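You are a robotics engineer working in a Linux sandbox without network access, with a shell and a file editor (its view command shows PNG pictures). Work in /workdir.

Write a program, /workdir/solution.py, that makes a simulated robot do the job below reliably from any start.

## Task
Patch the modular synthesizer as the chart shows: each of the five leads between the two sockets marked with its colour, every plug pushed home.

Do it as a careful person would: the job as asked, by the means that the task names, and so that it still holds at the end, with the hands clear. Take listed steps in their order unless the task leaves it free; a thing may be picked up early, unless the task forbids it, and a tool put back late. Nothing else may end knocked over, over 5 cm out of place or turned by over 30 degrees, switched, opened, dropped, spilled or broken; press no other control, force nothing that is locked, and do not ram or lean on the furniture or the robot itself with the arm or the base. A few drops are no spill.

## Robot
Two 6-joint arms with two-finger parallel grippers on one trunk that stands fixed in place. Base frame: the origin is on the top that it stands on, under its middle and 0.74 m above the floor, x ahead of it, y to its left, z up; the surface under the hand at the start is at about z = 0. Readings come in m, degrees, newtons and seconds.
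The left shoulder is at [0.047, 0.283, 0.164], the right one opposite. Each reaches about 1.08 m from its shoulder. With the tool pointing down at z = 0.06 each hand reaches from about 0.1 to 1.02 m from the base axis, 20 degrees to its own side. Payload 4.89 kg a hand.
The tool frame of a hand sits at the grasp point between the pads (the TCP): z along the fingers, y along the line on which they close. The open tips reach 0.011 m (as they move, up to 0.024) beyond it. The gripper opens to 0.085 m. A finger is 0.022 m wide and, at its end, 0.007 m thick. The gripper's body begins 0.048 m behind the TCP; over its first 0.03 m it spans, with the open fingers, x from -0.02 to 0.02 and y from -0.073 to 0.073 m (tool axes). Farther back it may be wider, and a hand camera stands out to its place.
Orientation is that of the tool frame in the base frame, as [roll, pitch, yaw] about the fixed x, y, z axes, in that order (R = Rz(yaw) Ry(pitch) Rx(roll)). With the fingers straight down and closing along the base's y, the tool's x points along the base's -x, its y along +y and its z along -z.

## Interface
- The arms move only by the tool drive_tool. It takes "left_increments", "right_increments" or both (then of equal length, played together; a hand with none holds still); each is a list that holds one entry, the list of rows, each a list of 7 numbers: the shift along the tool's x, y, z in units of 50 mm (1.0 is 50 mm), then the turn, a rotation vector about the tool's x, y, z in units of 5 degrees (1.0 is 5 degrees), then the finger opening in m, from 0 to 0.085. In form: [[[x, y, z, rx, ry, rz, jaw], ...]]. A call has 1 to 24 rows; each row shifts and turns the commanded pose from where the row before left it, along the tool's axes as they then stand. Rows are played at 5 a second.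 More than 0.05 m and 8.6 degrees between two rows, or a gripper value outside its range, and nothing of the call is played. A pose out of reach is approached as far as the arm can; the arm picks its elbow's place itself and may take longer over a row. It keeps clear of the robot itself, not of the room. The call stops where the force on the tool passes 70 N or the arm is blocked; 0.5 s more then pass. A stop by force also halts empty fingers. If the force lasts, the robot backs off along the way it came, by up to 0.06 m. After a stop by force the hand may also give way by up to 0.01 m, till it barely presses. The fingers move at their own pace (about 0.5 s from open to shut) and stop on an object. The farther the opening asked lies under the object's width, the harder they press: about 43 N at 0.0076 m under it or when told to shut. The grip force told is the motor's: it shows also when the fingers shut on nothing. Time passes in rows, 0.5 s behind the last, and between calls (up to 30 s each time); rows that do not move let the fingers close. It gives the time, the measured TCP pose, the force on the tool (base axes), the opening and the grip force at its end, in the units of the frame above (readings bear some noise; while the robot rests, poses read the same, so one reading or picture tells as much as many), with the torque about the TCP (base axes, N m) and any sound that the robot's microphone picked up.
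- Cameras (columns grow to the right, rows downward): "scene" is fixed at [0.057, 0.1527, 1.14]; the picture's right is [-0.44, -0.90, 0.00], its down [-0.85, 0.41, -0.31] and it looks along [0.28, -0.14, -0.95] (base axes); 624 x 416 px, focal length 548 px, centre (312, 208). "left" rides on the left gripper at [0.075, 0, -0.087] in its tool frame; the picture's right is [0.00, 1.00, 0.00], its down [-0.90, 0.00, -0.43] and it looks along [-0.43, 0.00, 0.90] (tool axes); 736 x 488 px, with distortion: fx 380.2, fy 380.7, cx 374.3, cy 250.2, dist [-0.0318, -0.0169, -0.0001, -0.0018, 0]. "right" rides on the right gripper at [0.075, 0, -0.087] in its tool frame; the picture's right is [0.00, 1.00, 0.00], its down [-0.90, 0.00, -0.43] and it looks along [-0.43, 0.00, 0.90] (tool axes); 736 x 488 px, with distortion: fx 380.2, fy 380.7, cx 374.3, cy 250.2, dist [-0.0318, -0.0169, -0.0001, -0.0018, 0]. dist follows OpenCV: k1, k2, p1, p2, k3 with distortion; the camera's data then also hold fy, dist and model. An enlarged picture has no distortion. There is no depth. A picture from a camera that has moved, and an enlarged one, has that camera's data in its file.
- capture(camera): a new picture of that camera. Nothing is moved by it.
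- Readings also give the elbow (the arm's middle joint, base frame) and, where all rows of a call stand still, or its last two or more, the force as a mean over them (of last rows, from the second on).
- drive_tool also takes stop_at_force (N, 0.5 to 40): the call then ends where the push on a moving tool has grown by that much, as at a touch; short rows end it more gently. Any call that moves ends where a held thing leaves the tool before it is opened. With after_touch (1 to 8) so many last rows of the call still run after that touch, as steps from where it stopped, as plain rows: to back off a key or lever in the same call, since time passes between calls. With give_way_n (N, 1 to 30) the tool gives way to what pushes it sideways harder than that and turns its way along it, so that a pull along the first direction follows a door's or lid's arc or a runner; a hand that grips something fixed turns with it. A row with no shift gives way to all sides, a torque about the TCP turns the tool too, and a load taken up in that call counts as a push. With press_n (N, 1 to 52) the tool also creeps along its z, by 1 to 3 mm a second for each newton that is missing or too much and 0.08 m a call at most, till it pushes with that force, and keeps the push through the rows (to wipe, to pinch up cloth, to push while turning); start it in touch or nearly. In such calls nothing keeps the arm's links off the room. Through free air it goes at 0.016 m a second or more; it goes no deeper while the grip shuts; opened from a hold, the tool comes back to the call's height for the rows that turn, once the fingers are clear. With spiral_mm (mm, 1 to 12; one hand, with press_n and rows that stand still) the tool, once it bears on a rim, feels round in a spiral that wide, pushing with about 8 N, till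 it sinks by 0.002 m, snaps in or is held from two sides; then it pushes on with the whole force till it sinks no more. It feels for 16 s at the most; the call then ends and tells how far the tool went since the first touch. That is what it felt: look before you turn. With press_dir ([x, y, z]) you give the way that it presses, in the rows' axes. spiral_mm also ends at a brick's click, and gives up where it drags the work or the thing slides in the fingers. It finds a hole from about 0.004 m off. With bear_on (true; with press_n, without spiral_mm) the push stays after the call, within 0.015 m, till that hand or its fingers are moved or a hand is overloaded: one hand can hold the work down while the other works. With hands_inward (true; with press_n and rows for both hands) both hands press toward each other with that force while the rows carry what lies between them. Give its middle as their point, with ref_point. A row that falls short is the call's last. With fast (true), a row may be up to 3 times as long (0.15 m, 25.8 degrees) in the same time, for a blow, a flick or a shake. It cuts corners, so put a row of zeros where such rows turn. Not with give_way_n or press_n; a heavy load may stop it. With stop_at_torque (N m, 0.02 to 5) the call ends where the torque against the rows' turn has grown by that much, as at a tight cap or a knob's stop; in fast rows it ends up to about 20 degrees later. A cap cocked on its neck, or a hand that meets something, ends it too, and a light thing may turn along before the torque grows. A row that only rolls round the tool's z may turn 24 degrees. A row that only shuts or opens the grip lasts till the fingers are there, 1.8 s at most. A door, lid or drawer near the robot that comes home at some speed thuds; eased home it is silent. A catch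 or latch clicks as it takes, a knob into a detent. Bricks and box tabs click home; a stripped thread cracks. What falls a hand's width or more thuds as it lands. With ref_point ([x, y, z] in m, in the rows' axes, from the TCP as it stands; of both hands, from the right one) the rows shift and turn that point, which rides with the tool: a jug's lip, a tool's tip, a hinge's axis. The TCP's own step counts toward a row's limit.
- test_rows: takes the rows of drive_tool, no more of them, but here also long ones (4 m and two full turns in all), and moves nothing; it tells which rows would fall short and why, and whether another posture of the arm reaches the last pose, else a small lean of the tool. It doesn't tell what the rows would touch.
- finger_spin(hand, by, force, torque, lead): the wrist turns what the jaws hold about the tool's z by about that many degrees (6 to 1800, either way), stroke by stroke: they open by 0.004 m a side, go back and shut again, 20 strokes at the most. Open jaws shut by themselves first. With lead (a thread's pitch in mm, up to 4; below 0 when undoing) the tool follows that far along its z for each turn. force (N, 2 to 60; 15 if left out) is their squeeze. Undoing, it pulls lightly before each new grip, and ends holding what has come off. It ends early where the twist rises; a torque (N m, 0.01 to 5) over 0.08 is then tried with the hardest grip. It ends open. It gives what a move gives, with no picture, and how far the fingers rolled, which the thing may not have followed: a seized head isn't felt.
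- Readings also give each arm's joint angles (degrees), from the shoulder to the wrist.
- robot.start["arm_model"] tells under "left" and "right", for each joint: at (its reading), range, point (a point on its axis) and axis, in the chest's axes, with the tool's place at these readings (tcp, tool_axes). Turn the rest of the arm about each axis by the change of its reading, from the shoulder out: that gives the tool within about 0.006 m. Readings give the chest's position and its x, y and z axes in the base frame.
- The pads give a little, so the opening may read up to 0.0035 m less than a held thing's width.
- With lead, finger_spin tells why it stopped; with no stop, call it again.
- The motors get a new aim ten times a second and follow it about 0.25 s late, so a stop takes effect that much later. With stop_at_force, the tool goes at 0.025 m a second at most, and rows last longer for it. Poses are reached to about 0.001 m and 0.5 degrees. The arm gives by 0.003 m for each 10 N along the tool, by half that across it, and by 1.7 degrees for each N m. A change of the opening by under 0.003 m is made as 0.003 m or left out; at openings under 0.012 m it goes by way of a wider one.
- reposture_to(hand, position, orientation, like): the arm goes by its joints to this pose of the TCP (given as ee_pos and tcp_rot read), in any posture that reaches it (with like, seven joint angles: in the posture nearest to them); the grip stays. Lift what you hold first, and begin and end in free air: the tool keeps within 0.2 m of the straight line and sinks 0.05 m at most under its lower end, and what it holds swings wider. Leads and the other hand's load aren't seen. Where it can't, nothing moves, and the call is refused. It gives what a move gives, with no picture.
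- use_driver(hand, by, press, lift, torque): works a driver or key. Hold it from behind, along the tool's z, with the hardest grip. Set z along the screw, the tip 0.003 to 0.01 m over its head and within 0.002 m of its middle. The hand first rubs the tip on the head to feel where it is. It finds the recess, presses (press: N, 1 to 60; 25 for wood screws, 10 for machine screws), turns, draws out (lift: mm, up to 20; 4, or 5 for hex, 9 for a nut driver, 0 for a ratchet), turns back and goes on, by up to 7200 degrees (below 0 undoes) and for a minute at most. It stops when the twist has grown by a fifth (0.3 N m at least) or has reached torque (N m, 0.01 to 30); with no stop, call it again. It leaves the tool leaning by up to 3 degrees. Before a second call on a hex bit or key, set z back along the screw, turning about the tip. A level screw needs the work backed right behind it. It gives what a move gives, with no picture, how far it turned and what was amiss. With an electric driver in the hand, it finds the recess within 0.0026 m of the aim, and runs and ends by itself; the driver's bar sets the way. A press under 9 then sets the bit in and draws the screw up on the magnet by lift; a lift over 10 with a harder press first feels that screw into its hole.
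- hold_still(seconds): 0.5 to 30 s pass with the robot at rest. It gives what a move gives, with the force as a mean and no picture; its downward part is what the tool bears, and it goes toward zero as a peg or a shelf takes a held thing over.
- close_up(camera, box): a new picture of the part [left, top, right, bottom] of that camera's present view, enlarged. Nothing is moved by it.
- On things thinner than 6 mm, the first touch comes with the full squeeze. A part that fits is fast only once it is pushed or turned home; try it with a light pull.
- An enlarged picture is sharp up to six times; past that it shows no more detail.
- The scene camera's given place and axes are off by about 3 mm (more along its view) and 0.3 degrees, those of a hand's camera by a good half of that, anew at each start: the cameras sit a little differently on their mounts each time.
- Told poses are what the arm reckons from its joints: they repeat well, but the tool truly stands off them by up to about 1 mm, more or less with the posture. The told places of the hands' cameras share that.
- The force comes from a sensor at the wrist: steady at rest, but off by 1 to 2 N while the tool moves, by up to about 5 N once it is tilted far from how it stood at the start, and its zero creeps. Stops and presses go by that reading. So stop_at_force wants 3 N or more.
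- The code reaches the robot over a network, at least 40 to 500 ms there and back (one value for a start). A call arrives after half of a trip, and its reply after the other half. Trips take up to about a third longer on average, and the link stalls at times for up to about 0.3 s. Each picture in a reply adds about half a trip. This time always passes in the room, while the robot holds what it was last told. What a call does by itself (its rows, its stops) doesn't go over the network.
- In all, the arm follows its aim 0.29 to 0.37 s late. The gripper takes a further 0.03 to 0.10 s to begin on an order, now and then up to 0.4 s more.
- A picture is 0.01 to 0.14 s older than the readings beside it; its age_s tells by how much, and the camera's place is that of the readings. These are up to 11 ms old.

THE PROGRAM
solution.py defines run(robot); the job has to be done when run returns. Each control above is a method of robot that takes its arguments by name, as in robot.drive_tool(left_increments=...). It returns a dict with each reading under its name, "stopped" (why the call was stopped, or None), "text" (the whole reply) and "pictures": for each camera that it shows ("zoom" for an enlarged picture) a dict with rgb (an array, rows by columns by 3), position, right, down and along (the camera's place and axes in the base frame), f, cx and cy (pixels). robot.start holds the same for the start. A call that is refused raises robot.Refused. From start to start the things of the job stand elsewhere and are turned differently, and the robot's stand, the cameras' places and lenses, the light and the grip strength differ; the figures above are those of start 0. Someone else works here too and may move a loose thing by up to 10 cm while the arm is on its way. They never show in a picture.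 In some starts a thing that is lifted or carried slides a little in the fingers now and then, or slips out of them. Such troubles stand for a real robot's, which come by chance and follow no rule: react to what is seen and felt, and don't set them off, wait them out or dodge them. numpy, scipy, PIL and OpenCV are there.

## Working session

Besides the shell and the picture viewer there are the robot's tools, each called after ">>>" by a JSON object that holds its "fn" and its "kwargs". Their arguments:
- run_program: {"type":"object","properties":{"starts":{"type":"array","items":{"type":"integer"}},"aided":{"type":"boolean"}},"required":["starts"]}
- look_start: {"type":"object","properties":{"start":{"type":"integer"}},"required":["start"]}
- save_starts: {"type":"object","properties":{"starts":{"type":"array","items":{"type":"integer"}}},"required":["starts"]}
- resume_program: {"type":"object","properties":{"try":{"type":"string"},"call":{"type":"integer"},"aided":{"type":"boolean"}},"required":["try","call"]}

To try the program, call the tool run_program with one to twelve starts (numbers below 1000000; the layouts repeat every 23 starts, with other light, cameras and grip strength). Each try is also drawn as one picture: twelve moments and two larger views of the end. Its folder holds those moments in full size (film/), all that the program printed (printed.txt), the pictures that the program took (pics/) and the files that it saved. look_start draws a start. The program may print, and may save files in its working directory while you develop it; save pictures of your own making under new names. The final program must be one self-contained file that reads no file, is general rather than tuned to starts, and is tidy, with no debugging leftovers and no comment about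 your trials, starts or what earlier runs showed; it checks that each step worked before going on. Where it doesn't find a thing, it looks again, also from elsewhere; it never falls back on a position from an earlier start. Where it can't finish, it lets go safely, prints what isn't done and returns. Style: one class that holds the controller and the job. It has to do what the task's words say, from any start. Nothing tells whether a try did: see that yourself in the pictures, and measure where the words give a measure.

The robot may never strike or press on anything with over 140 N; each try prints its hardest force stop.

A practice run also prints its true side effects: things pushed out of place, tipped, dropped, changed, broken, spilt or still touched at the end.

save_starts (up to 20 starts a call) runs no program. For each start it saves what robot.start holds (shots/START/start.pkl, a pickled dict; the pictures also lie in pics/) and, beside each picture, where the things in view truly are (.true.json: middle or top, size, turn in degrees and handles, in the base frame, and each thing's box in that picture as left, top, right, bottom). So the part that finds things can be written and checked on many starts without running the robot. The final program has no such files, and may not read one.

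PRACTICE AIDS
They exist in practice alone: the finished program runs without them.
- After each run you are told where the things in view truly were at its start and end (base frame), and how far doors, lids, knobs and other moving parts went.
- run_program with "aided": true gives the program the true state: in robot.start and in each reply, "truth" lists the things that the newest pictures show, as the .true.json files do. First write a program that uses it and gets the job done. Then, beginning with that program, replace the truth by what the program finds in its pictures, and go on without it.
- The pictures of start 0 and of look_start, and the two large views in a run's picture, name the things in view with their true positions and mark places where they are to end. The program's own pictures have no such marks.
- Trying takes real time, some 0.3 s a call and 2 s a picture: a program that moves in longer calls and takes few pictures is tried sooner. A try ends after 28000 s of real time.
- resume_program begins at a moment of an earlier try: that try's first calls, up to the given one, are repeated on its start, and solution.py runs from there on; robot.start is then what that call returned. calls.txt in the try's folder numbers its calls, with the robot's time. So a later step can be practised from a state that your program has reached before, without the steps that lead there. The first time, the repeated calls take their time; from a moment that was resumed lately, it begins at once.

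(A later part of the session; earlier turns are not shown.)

```bash
cd /workdir; sed -n 1,620p solution.py
```

```text
"""Patch a modular synthesizer as its chart shows.

One hand lifts a plug by its pin, the other takes it over by the barrel and pushes it into its socket.
Lengths are in metres, angles in radians and forces in newtons, in the robot's base frame.
"""
import itertools
from types import SimpleNamespace as Record

import cv2
import numpy as np
from scipy.ndimage import gaussian_filter1d, map_coordinates
from scipy.optimize import least_squares
from scipy.spatial.distance import cdist
from scipy.spatial.transform import Rotation

AHEAD, LEFT, UP = np.eye(3)
HANDS = ("left", "right")
OTHER = {"left": "right", "right": "left"}
SIDE = {"left": 1, "right": -1}
HUES = {"red": 0, "yellow": 45, "green": 135, "blue": 223, "purple": 267}

# A plug, measured back from the tip of its pin, and its cable.
PIN_END, BARREL_END, PLUG_END = 0.028, 0.060, 0.072
BARREL_MIDDLE = (PIN_END + BARREL_END) / 2
PIN_RADIUS, BARREL_RADIUS, CABLE_RADIUS = 0.0032, 0.007, 0.002
CABLE_LENGTH = 0.38
BRIGHTNESS = 130  # dim pictures are brightened till their light greys have this level
EDGE_INSET = 0.5  # pixels by which shading and rounded rims draw the coloured edge in

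# The synthesizer's case around its sockets, and the chart's stand.
CASE_HEIGHT, KNOB_BEHIND = 0.058, 0.041
CASE_FRONT, CASE_BACK, CASE_SIDE = 0.026, 0.085, 0.051
CHART_WIDTH, CHART_HEIGHT = 0.42, 0.265

# The gripper, in its tool frame.
JAW_OPEN, FINGERTIP = 0.085, 0.0238
CAMERA = np.array([0.075, 0.0, -0.087])

# How a plug is held for plugging in: by the barrel, leaning so that the cable passes the palm.
BARREL_HOLD = Record(by_pin=False, tip=np.array([0.0139, 0.0, 0.0641]),
                     axis=np.array([np.sin(0.26), 0.0, np.cos(0.26)]))
HOVER = 0.10
PUSH, SNAG = 46, 7

# Where to feel for a socket's hole: the cable tends to swing the tip of a held plug towards the camera.
PIVOT_TO_TIP = 0.05
PROBES = 0.001 * np.array([(1.3, 0), (3.3, 0), (-0.7, 0), (5.3, 0), (2.3, 1.5), (2.3, -1.5), (7.3, 0), (0.3, 1.5),
                           (0.3, -1.5), (-2.7, 0), (4.3, 1.5), (4.3, -1.5), (9.3, 0), (-4.7, 0), (6.3, 1.5),
                           (6.3, -1.5), (11.3, 0), (-1.7, 1.5), (-1.7, -1.5), (-6.7, 0), (13.3, 0)])

# Where a lead that is laid out from a socket may have its free pin: straight on, and to the side that it curls to.
LANDINGS = np.array([[0.28, 0.0], [0.24, 0.055], [0.195, 0.11]])

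# The robot's own post and the gap that moves keep. An arm that comes too near to itself changes its posture.
POLE = Record(middle=0.6 * UP, axes=np.eye(3), half=np.array([0.05, 0.05, 0.6]))
POLE_BEADS = np.array([[0, 0, z, 0.05] for z in np.arange(0, 1, 0.04)])
MARGIN, OWN_MARGIN = 0.012, 0.016

# How far apart a lead's ends may be drawn, and how far its loop reaches.
SPAN = 0.78 * CABLE_LENGTH
LOOP_REACH = 0.9 * CABLE_LENGTH

ROUNDS = 45


def norm(vectors):
    return np.sqrt(np.sum(np.square(vectors), axis=-1))


def unit(vectors):
    return np.asarray(vectors, float) / np.maximum(norm(vectors), 1e-12)[..., None]


def cross(a, b):
    return np.array([a[1] * b[2] - a[2] * b[1], a[2] * b[0] - a[0] * b[2], a[0] * b[1] - a[1] * b[0]])


def level(vector):
    return np.asarray(vector) * [1, 1, 0]


def heading(angle):
    return np.array([np.cos(angle), np.sin(angle), 0.0])


def spin(axis, angle):
    x, y, z = axis
    skew = np.array([[0, -z, y], [z, 0, -x], [-y, x, 0]])
    return np.eye(3) + np.sin(angle) * skew + (1 - np.cos(angle)) * (skew @ skew)


def turn_about(axis, a, b):
    """The angle about the axis that leads from direction a to direction b."""
    return np.arctan2(axis @ cross(a, b), a @ b - (a @ axis) * (b @ axis))


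def angle_between(a, b):
    return np.arccos(np.clip(a @ b, -1, 1))


def turn_between(axes_a, axes_b):
    return np.arccos(np.clip((np.sum(axes_a * axes_b) - 1) / 2, -1, 1))


def frame(z, towards_x):
    """Axes (as columns) with the given z, and x as near to the given direction as can be."""
    z = unit(z)
    x = unit(towards_x - z * (z @ towards_x))
    return np.column_stack([x, cross(z, x), z])


def beads(a, b, radius, gap):
    """Spheres (x, y, z, radius) that fill a rod from a to b."""
    count = int(np.ceil(norm(np.subtract(b, a)) / gap)) + 1
    return np.column_stack([np.linspace(a, b, count), np.full(count, radius)])


def box_distance(box, points):
    excess = np.abs((points - box.middle) @ box.axes) - box.half
    return norm(np.maximum(excess, 0)) + np.minimum(excess.max(axis=-1), 0)


def box_hides(box, eye, points):
    start, step = (eye - box.middle) @ box.axes, (points - eye) @ box.axes + 1e-12
    a, b = (-box.half - start) / step, (box.half - start) / step
    enter, leave = np.minimum(a, b).max(axis=-1), np.maximum(a, b).min(axis=-1)
    return (enter < leave) & (enter < 1) & (leave > 0)


def segment_distance(a, b, points):
    share = np.clip((points - a) @ (b - a) / max((b - a) @ (b - a), 1e-12), 0, 1)
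    return norm(points - a - share[..., None] * (b - a))


def point_on(plug, from_tip):
    return plug.tip - np.multiply.outer(from_tip, plug.axis)


class Patcher:
    """The controller of the two arms, and the job.

    A step that doesn't work out raises RuntimeError; the job then takes stock and tries again.
    """

    def __init__(self, robot):
        self.robot, self.reply = robot, robot.start
        chest = np.array(robot.start["chest position"], float)
        self.arms = {hand: self.build_arm(robot.start["arm_model"][hand], chest) for hand in HANDS}
        self.jaw = {hand: JAW_OPEN for hand in HANDS}
        self.held = {hand: None for hand in HANDS}
        self.mount = {hand: np.zeros(9) for hand in HANDS}
        self.white, self.shapes = {}, {}
        self.case = self.chart = self.sockets = self.patch = None
        self.wall = np.inf
        self.bumps = np.zeros((0, 4))
        self.filled, self.trails, self.proud = {}, {}, {}
        self.snapped, self.pressed = False, set()
        self.curls, self.failures = dict.fromkeys(HUES, 0), dict.fromkeys(HUES, 0)
        self.loose, self.tried_grips = {colour: [] for colour in HUES}, []
        self.random, self.setbacks, self.trouble = np.random.default_rng(0), 0, None

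    def ranked(self, options):
        """Options (cost, ...) from the cheapest on; after setbacks chance has a say, so that a retry differs."""
        return sorted(options, key=lambda option: option[0] + 0.15 * min(self.setbacks, 5) * self.random.random())

    # ------------------------------------------------------------------ the arms' geometry

    @staticmethod
    def build_arm(model, chest):
        used = [0, 1, 3, 4, 5, 6]
        arm = Record(at=np.radians(model["at"])[used], limits=np.radians(model["range"])[used],
                     points=np.array(model["point"])[used] + chest, axes=unit(np.array(model["axis"])[used]),
                     tcp=np.array(model["tcp"]) + chest,
                     tool=Rotation.from_matrix(np.array(model["tool_axes"]).T).as_matrix())
        root, shoulder, elbow, forearm_end = arm.points[:4]
        hinge = arm.axes[1]
        arm.hand_length = (arm.tcp - arm.points[4]) @ arm.tool[:, 2]
        wrist = arm.tcp - arm.hand_length * arm.tool[:, 2]
        arm.offset = (wrist - root) @ hinge
        arm.knuckle = (wrist - forearm_end) @ arm.axes[4]
        arm.upper, arm.fore = (link - hinge * (link @ hinge) for link in (elbow - shoulder, forearm_end - elbow))
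        out, bend = hinge * np.sign(arm.offset), wrist - arm.knuckle * arm.axes[4]
        base = level(root) + shoulder[2] * UP
        arm.links = [beads(base - 0.13 * UP, base + 0.02 * UP, 0.078, 0.05),
                     np.vstack([beads(base + 0.05 * out, base + 0.158 * out, 0.066, 0.04),
                                beads(base + 0.138 * out, elbow + 0.131 * out, 0.06, 0.05)]),
                     np.vstack([beads(elbow + 0.02 * out, elbow + 0.14 * out, 0.064, 0.05),
                                beads(elbow, forearm_end, 0.05, 0.045)]),
                     beads(forearm_end - 0.02 * out, bend, 0.05, 0.04),
                     beads(bend - 0.015 * unit(wrist - bend), wrist, 0.05, 0.04)]
        return arm

    def chain(self, hand, joints):
        """How each link is turned and shifted from where the arm's model has it."""
        arm = self.arms[hand]
        turn, shift, links = np.eye(3), np.zeros(3), []
        for axis, point, angle in zip(arm.axes, arm.points, joints - arm.at):
            step = spin(axis, angle)
            shift = shift + turn @ (point - step @ point)
            turn = turn @ step
            links.append((turn, shift))
        return links

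    def posture(self, hand, place, axes):
        """The arm's state for a pose of the tool, with the elbow up as it starts; None if there is none."""
        arm = self.arms[hand]
        hinge = arm.axes[1]
        wrist = place - arm.hand_length * axes[:, 2] - arm.points[0]
        reach = wrist[0] ** 2 + wrist[1] ** 2 - arm.offset ** 2
        if reach < 0.06 ** 2:
            return None
        pan = turn_about(arm.axes[0], np.sqrt(reach) * cross(hinge, UP) + arm.offset * hinge, wrist)
        back = spin(arm.axes[0], -pan)
        tool = back @ axes
        if abs(hinge @ tool[:, 2]) > 0.93:
            return None
        knuckle = unit(cross(hinge, tool[:, 2])) * np.sign(cross(hinge, arm.tool[:, 2]) @ arm.axes[4])
        end = arm.points[0] + back @ wrist - knuckle * arm.knuckle - arm.points[1]
        end -= hinge * (end @ hinge)
        upper, fore = norm(arm.upper), norm(arm.fore)
        cosine = (end @ end - upper ** 2 - fore ** 2) / (2 * upper * fore)
        if not -0.93 < cosine < 0.96:
            return None
        elbow = np.arccos(cosine) - turn_about(hinge, arm.upper, arm.fore)
        lift = turn_about(hinge, arm.upper + spin(hinge, elbow) @ arm.fore, end)
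        pitch = turn_about(hinge, arm.axes[4], knuckle)
        tool = spin(hinge, -pitch) @ tool
        yaw = turn_about(arm.axes[4], arm.tool[:, 2], tool[:, 2])
        roll = turn_about(arm.axes[5], arm.tool[:, 0], spin(arm.axes[4], -yaw) @ tool[:, 0])
        joints = arm.at + [pan, lift, elbow, (pitch - lift - elbow) * np.sign(arm.axes[3] @ hinge), yaw, roll]
        middle = arm.limits.mean(axis=1)
        joints = (joints - middle + np.pi) % (2 * np.pi) - np.pi + middle
        if np.any(joints < arm.limits[:, 0] + 0.04) or np.any(joints > arm.limits[:, 1] - 0.04):
            return None
        return Record(hand=hand, place=np.asarray(place, float), axes=axes, joints=joints)

    def state(self, hand):
        return Record(hand=hand, place=self.reply[hand + "_ee_pos"] + self.mount[hand][6:],
                      axes=Rotation.from_euler("xyz", self.reply[hand + "_tcp_rot"], degrees=True).as_matrix(),
                      joints=np.radians(np.delete(self.reply[hand + "_joint angles"], 2)))

    def width(self, hand):
        return self.reply[hand + "_width"]

    def lost(self, hand):
        return self.held[hand] and self.width(hand) < 0.002

    def force(self, hand):
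        return np.array(self.reply[hand + "_ft_force"], float)

    @staticmethod
    def finger_root(width):
        """Where a finger is hinged to its linkage at an opening: y and z in the tool frame."""
        y = 0.0075 + width / 2
        return y, np.sqrt(0.0575 ** 2 - (y - 0.0132) ** 2) - 0.0776

    def finger_boxes(self, hand):
        state, width = self.state(hand), self.width(hand)
        y, z = self.finger_root(width)
        parts = [((0, sign * (width / 2 + 0.0045), z + 0.026), (0.011, 0.004, 0.019)) for sign in (1, -1)]
        parts += [((0, sign * (y + 0.008), z + 0.004), (0.014, 0.012, 0.016)) for sign in (1, -1)]
        parts += [((0, sign * (y / 2 + 0.036), z / 2 - 0.037), (0.016, 0.034 - y / 2, 0.03)) for sign in (1, -1)]
        parts += [((0, 0, -0.16), (0.036, 0.04, 0.09))]
        return [Record(middle=state.place + state.axes @ middle, axes=state.axes, half=np.array(half))
                for middle, half in parts]

    def hand_spheres(self, width):
        """Spheres that fill a hand with its camera, in the tool frame."""
        width = round(width, 3)
        if width not in self.shapes:
            y, z = self.finger_root(width)
            crank = 0.8 * (1 - width / JAW_OPEN) - 0.13
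            knuckle = np.array([0, 0.0306 + 0.0318 * np.cos(crank), 0.0318 * np.sin(crank) - 0.0836])
            parts = [beads((0, y + 0.013, z - 0.005), knuckle, 0.015, 0.018)]
            for x in (-1, 1):
                pad = (0.0065 * x, width / 2 + 0.004)
                parts += [beads((*pad, z + 0.040), (*pad, z + 0.010), 0.0045, 0.008),
                          beads((0.0105 * x, width / 2, z + 0.044), (0.0105 * x, width / 2 + 0.007, z + 0.044), 0, 1),
                          beads((0.004 * x, y + 0.002, z + 0.014), (0.004 * x, y + 0.006, z), 0.010, 0.02),
                          beads((0.011 * x, y, z - 0.002), (0.011 * x, 0.013, -0.07), 0.009, 0.02)]
            finger = np.vstack(parts)
            self.shapes[width] = np.vstack([finger, finger * [1, -1, 1, 1],
                                            beads((0, 0, -0.098), (0, 0, -0.262), 0.046, 0.033),
                                            beads(CAMERA + [0.003, 0, -0.008], (0.05, 0, -0.125), 0.024, 0.025),
                                            beads((-0.042, 0, -0.09), (-0.042, 0, -0.115), 0.024, 0.025)])
        return self.shapes[width]

    def spheres(self, state, width=None):
        """An arm as spheres in the room: those of its links, and those of its hand."""
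        if not hasattr(state, "links"):
            state.links = [np.column_stack([link[:, :3] @ turn.T + shift, link[:, 3]])
                           for link, (turn, shift) in zip(self.arms[state.hand].links,
                                                          self.chain(state.hand, state.joints))]
        shape = self.hand_spheres(self.width(state.hand) if width is None else width)
        return state.links, np.column_stack([shape[:, :3] @ state.axes.T + state.place, shape[:, 3]])

    # ------------------------------------------------------------------ clearance

    def room_gap(self, spheres, skip=None):
        """The least gap between spheres and the room, with the plugs that stand in sockets other than this one."""
        points = spheres[:, :3]
        gaps = [points[:, 2], self.wall - points[:, 0]]
        gaps += [box_distance(box, points) for box in (POLE, self.case, self.chart) if box]
        standing = [beads(self.sockets[index], self.sockets[index] + 0.045 * UP, 0.009, 0.009)
                    for index in self.filled if index != skip]
        return min((np.min(gaps, axis=0) - spheres[:, 3]).min(), self.gap(spheres, np.vstack([self.bumps] + standing)))

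    def cable_gap(self, spheres):
        """The least gap between spheres and the space that the cables take over the panel."""
        if not self.filled:
            return np.inf
        space = Record(middle=self.case.middle, axes=self.case.axes, half=self.case.half + 0.075 * UP)
        return (box_distance(space, spheres[:, :3]) - spheres[:, 3]).min()
< truncated lines 314-354 >
...eturn Record(tip=state.place + state.axes @ hold.tip, axis=state.axes @ hold.axis)

    def span(self, states):
        """How far apart the ends of the lead in hand are, where both are fast."""
        holders = [hand for hand in HANDS if self.held[hand]]
        ends = [point_on(self.plug_in(states.get(hand) or self.state(hand)), PLUG_END) for hand in holders]
        ends += [self.sockets[index] + (PLUG_END - PIN_END) * UP for index, colour in self.filled.items()
                 if holders and colour == self.held[holders[0]].colour]
        return norm(ends[0] - ends[1]) if len(ends) == 2 else 0.0

    def loop_depth(self, spheres):
        """How deep spheres are within the reach of the finished leads' loops."""
        loops = [self.sockets[self.patch[colour]] + (PLUG_END - PIN_END) * UP
                 for colour in set(self.filled.values()) if not self.missing(colour)]
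        return np.max([(LOOP_REACH - cdist(spheres[:, :3], ends).sum(axis=1)) / 2 + spheres[:, 3] for ends in loops],
                      initial=0)

    def may_catch(self, states):
        return any((self.held[hand] and self.filled) or self.loop_depth(self.spheres(state)[1]) > 0
                   for hand, state in states.items())

    def exposure(self, way):
        """How much a way sweeps the hands sideways through the loops."""
        return sum(self.loop_depth(self.spheres(b[hand])[1])
                   * (norm(level(b[hand].place - a[hand].place)) + 0.08 * turn_between(a[hand].axes, b[hand].axes))
                   for a, b in zip(way, way[1:]) for hand in a)

    # ------------------------------------------------------------------ motion

    def turning(self, start, goal):
        """The tool's axes on the way between two states, by the share of the way; big turns follow the joints."""
        if np.abs(goal.joints - start.joints).max() < 1.0:
            vector = Rotation.from_matrix(start.axes.T @ goal.axes).as_rotvec()
            return lambda share: start.axes @ spin(unit(vector), share * norm(vector))
        tool = self.arms[start.hand].tool
        return lambda share: self.chain(start.hand, start.joints + share * (goal.joints - start.joints))[-1][0] @ tool

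    def leg(self, starts, goals, step=0.04):
        """The states, row by row, of a straight move that eases in and out; None if an arm can't follow it."""
        turnings = {hand: self.turning(starts[hand], goal) for hand, goal in goals.items()}
        rows = 0.0
        for hand, goal in goals.items():
            samples = [turnings[hand](share) for share in np.linspace(0, 1, 7)]
            turn = 6 * max(turn_between(a, b) for a, b in zip(samples, samples[1:]))
            rows = max(rows, norm(goal.place - starts[hand].place) / step, turn / np.radians(7.5))
        count = int(np.ceil(rows)) + 2
        speeds = np.minimum(1, np.minimum(np.arange(count) + 0.5, count - np.arange(count) - 0.5) / 2)
        way, last = [], starts
        for share in np.cumsum(speeds)[:-1] / speeds.sum():
            way.append({hand: self.posture(hand, starts[hand].place + share * (goal.place - starts[hand].place),
                                           turnings[hand](share)) for hand, goal in goals.items()})
            if not all(way[-1].values()):
                return None
        for states in way + [goals]:
            if any(np.abs(states[hand].joints - last[hand].joints).max() > 0.6 for hand in goals):
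                return None
            last = states
        return way + [goals]

    def route(self, goals, widths=None, detours=25):
        """Legs that lead to the goals clear of everything and without straining the lead; None if none is found."""
        starts = {hand: self.state(hand) for hand in goals}
        others = {hand: self.state(hand) for hand in HANDS if hand not in goals}
        widths = {hand: max(self.width(hand), (widths or {}).get(hand, 0)) for hand in goals}
        at_ends = [self.gaps(states, others, widths, True) for states in (starts, goals)]
        margins = np.minimum(MARGIN, np.min(at_ends, axis=0) - 0.002)
        slack = max(SPAN, self.span(starts), self.span(goals)) + 0.005

        def raised(states, by):
            return [{hand: self.shifted(state, by * UP) for hand, state in states.items()}] if by else []

        def aside(scatter):
            share = self.random.uniform(0.2, 0.8)
            return {hand: self.posture(hand, starts[hand].place + share * (goal.place - starts[hand].place)
                                       + self.random.normal(0, scatter, 3) + scatter * UP,
                                       self.turning(starts[hand], goal)(self.random.uniform()))
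                    for hand, goal in goals.items()}

        def laid(stops):
            if all(all(stop.values()) for stop in stops):
                legs = [self.leg(a, b) for a, b in zip([starts] + stops, stops + [goals])]
                if all(legs) and all(self.span(states) <= slack for way in legs for states in way):
                    return legs
            return None

        rises = (0, 0.04, 0.09, 0.15) if self.filled else (0, 0.09)
        plans = [(up + down, laid(raised(starts, up) + raised(goals, down))) for up in rises for down in rises]
        plans = self.ranked([(rise + 300 * self.exposure(sum(legs, [starts])), legs) for rise, legs in plans if legs])
        for legs in itertools.chain((legs for _, legs in plans),
                                    (laid([aside(0.05 + 0.1 * i / detours)]) for i in range(detours))):
            if legs and all(all(self.gaps(states, others, widths, True) >= margins) for way in legs for states in way):
                return legs
        return None

    def drive(self, rows, **options):
        """Play rows for one hand or both; tells why the call stopped, if it did."""
        self.reply = self.robot.drive_tool(**{hand + "_increments": [[[float(value) for value in row] for row in part]]
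                                              for hand, part in rows.items()}, **options)
        self.snapped |= "snap" in self.reply["text"]
        return self.reply["stopped"]

    def play(self, way, **options):
        rows = {}
        for hand in way[0]:
            states = [self.state(hand)] + [states[hand] for states in way]
            rows[hand] = [[*a.axes.T @ (b.place - a.place) / 0.05,
                           *Rotation.from_matrix(a.axes.T @ b.axes).as_rotvec(degrees=True) / 5, self.jaw[hand]]
                          for a, b in zip(states, states[1:])]
        return self.drive(rows, **options)

    def off_by(self, goals):
        return max(norm(self.state(hand).place - goal.place) + 0.1 * turn_between(self.state(hand).axes, goal.axes)
                   for hand, goal in goals.items())

    def calls(self, way):
        """A way cut into calls (wary, rows). A wary one turns little, as turning shifts the force reading."""
        calls = []
        for states in way:
            wary = self.may_catch(states)
            was_wary, rows = calls[-1] if calls else (None, [])
            if (wary != was_wary or len(rows) == 24
                    or wary and any(turn_between(rows[0][hand].axes, states[hand].axes) > 0.45 for hand in states)):
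                calls.append((wary, []))
            calls[-1][1].append(states)
        return calls

    def follow(self, way):
        """Go along a way, and tell whether the arm got there; where a cable may catch, go back at the first pull."""
        gone = [{hand: self.state(hand) for hand in way[0]}]
        for wary, rows in self.calls(way):
            stopped = self.play(rows, **({"stop_at_force": SNAG} if wary else {}))
            gone += rows
            if any(map(self.lost, HANDS)):
                raise RuntimeError("a plug has slipped from the fingers")
            if stopped:
                here = int(np.argmin([self.off_by(states) for states in gone]))
                self.play(gone[max(here - 2, 0):here + 1][::-1], stop_at_force=3 * SNAG)
                raise RuntimeError("a move met with resistance")
            if 0.004 < self.off_by(rows[-1]) < 0.015:
                self.play(rows[-1:], stop_at_force=SNAG)
            if self.off_by(rows[-1]) > 0.008:
                return False
        return True

    def travel(self, options, widths=None):
        """Go to the first option that has a route; each has its goals for one hand or both. Gives that option."""
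        for option in itertools.islice(options, 12):
            legs = self.route(option.goals, widths)
            if legs:
                self.jaw.update(widths or {})
                if all(self.follow(way) for way in legs):
                    return option
        raise RuntimeError("no free way was found")

    def glide(self, goal, step=0.025):
        """A short straight move whose way has been checked before."""
        way = goal and self.leg({goal.hand: self.state(goal.hand)}, {goal.hand: goal}, step)
        if not way or not self.follow(way):
            raise RuntimeError("a straight move is out of reach")

    def shifted(self, state, shift):
        return self.posture(state.hand, state.place + shift, state.axes)

    def nudge(self, hand, shift, step=0.004, **options):
        """Shift the commanded pose, whatever the arm has given way by; tells whether the call stopped."""
        count = int(np.clip(np.ceil(norm(shift) / step), 1, 24))
        return self.drive({hand: [[*shift @ self.state(hand).axes / 0.05 / count, 0, 0, 0, self.jaw[hand]]] * count},
                          **options)

    def set_jaw(self, hand, width):
        self.jaw[hand] = width
        self.nudge(hand, np.zeros(3))

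    def reachable(self, hand, poses, width=None, margin=MARGIN):
        """Options for travel out of (cost, place, axes): those that are free, the cheapest and nearest first."""
        now = self.state(hand)
        states = [(cost, self.posture(hand, place, axes)) for cost, place, axes in poses]
        states = [(cost + 0.15 * np.abs(state.joints - now.joints).max()
                   + 15 * self.loop_depth(self.spheres(state, width)[1]), state) for cost, state in states if state]
        for _, state in self.ranked(states):
            if self.span({hand: state}) <= SPAN and self.clearance({hand: state}, None, {hand: width}, True) >= margin:
                yield Record(goals={hand: state})

    def parked(self, hand):
        side = SIDE[hand] * LEFT
        return self.posture(hand, 0.36 * AHEAD + 0.54 * side + 0.36 * UP, frame(-UP, -side))

    def park(self, hand):
        side, spot = SIDE[hand] * LEFT, self.parked(hand).place
        if norm(self.state(hand).place - spot) > 0.02:
            poses = [(norm(shift) * 5 + 0.2 * abs(yaw), spot + shift, frame(-UP, spin(UP, yaw) @ -side))
                     for shift in (0 * UP, 0.1 * UP, -0.1 * side) for yaw in np.radians([0, -45, 45, -90, 90])]
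            self.travel(self.reachable(hand, poses, JAW_OPEN), {hand: JAW_OPEN})

    # ------------------------------------------------------------------ pictures

    def snap(self, hand):
        return self.develop(hand, self.robot.capture(camera=hand)["pictures"][hand])

    def develop(self, hand, picture):
        """Turn a picture into a view: free of distortion and colour cast, with what may hide things in it."""
        f, cx, cy = picture["f"], picture["cx"], picture["cy"]
        lens = np.array([[f, 0, cx], [0, f, cy], [0, 0, 1]])
        taken = np.array([[f, 0, cx], [0, picture.get("fy", f), cy], [0, 0, 1]])
        distortion = np.array(picture.get("dist", np.zeros(5)), float)
        rgb = cv2.undistort(np.asarray(picture["rgb"], np.float32), taken, distortion, None, lens)
        if hand not in self.white:
            pixels = cv2.blur(rgb, (5, 5))[::4, ::4].reshape(-1, 3)
            value = pixels.max(axis=1)
            grey = pixels[(pixels.min(axis=1) > 0.6 * value) & (value > np.median(value)) & (value < 250)]
            cast = np.median(grey / grey.mean(axis=1, keepdims=True), axis=0)
            self.white[hand] = (cast * min(1, np.median(grey) / BRIGHTNESS)).astype(np.float32)
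        axes = Rotation.from_matrix(np.array([picture[key] for key in ("right", "down", "along")])).as_matrix()
        state = self.state(hand)
        eye = state.place - self.mount[hand][6:] + state.axes @ CAMERA
        view = Record(hand=hand, rgb=cv2.GaussianBlur(rgb / self.white[hand], (0, 0), 0.7), f=f, lens=lens,
                      centre=np.array([cx, cy]), told=(eye, axes),
                      fingers=[box for side in HANDS for box in self.finger_boxes(side)], tints={})
        self.mount_view(view, self.mount[hand])
        return view

    @staticmethod
    def mount_view(view, mount):
        """Correct a view's pose by its camera's shift and turn on the mount, and by its arm's offset."""
        eye, axes = view.told
        view.eye = eye + mount[:3] @ axes + mount[6:]
        view.axes = Rotation.from_rotvec(mount[3:6]).as_matrix() @ axes

    @staticmethod
    def project(view, points):
        local = (points - view.eye) @ view.axes.T
        return view.centre + view.f * local[..., :2] / np.maximum(local[..., 2:], 1e-3)

    @staticmethod
    def rays(view, pixels):
        return unit((np.asarray(pixels) - view.centre) / view.f @ view.axes[:2] + view.axes[2])

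    def on_plane(self, view, pixels, point, normal=UP):
        rays = self.rays(view, pixels)
        return view.eye + rays * ((point - view.eye) @ normal / (rays @ normal))[..., None]

    def triangulate(self, sightings):
        """The point nearest to the rays of (view, pixel) pairs, and how far the worst ray misses it."""
        rays = [(view.eye, self.rays(view, pixel)) for view, pixel in sightings]
        across = [np.eye(3) - np.outer(ray, ray) for _, ray in rays]
        point = np.linalg.solve(sum(across) + 1e-9 * np.eye(3), sum(m @ eye for m, (eye, _) in zip(across, rays)))
        return point, max(norm(m @ (point - eye)) for m, (eye, _) in zip(across, rays))

    @staticmethod
    def sample(image, pixels):
        return map_coordinates(image, [pixels[..., 1], pixels[..., 0]], order=1, cval=0.0)

    def visible(self, view, points):
        pixels = self.project(view, points)
        seen = np.all((pixels > 3) & (pixels < np.array(view.rgb.shape[1::-1]) - 4), axis=-1)
        for box in view.fingers + ([self.case] if self.case else []):
            seen &= ~box_hides(box, view.eye, points)
        return seen

    @staticmethod
    def tint(view, colour):
        """How strongly each pixel shows the colour, and the mask of the pixels that have it."""
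        if colour not in view.tints:
            red, green, blue = cv2.split(view.rgb)
            a, b, hue = red - (green + blue) / 2, (green - blue) * 0.866, np.radians(HUES[colour])
            along, across = a * np.cos(hue) + b * np.sin(hue), b * np.cos(hue) - a * np.sin(hue)
            strength = np.maximum(along - 1.5 * np.abs(across), 0).astype(np.float32)
```

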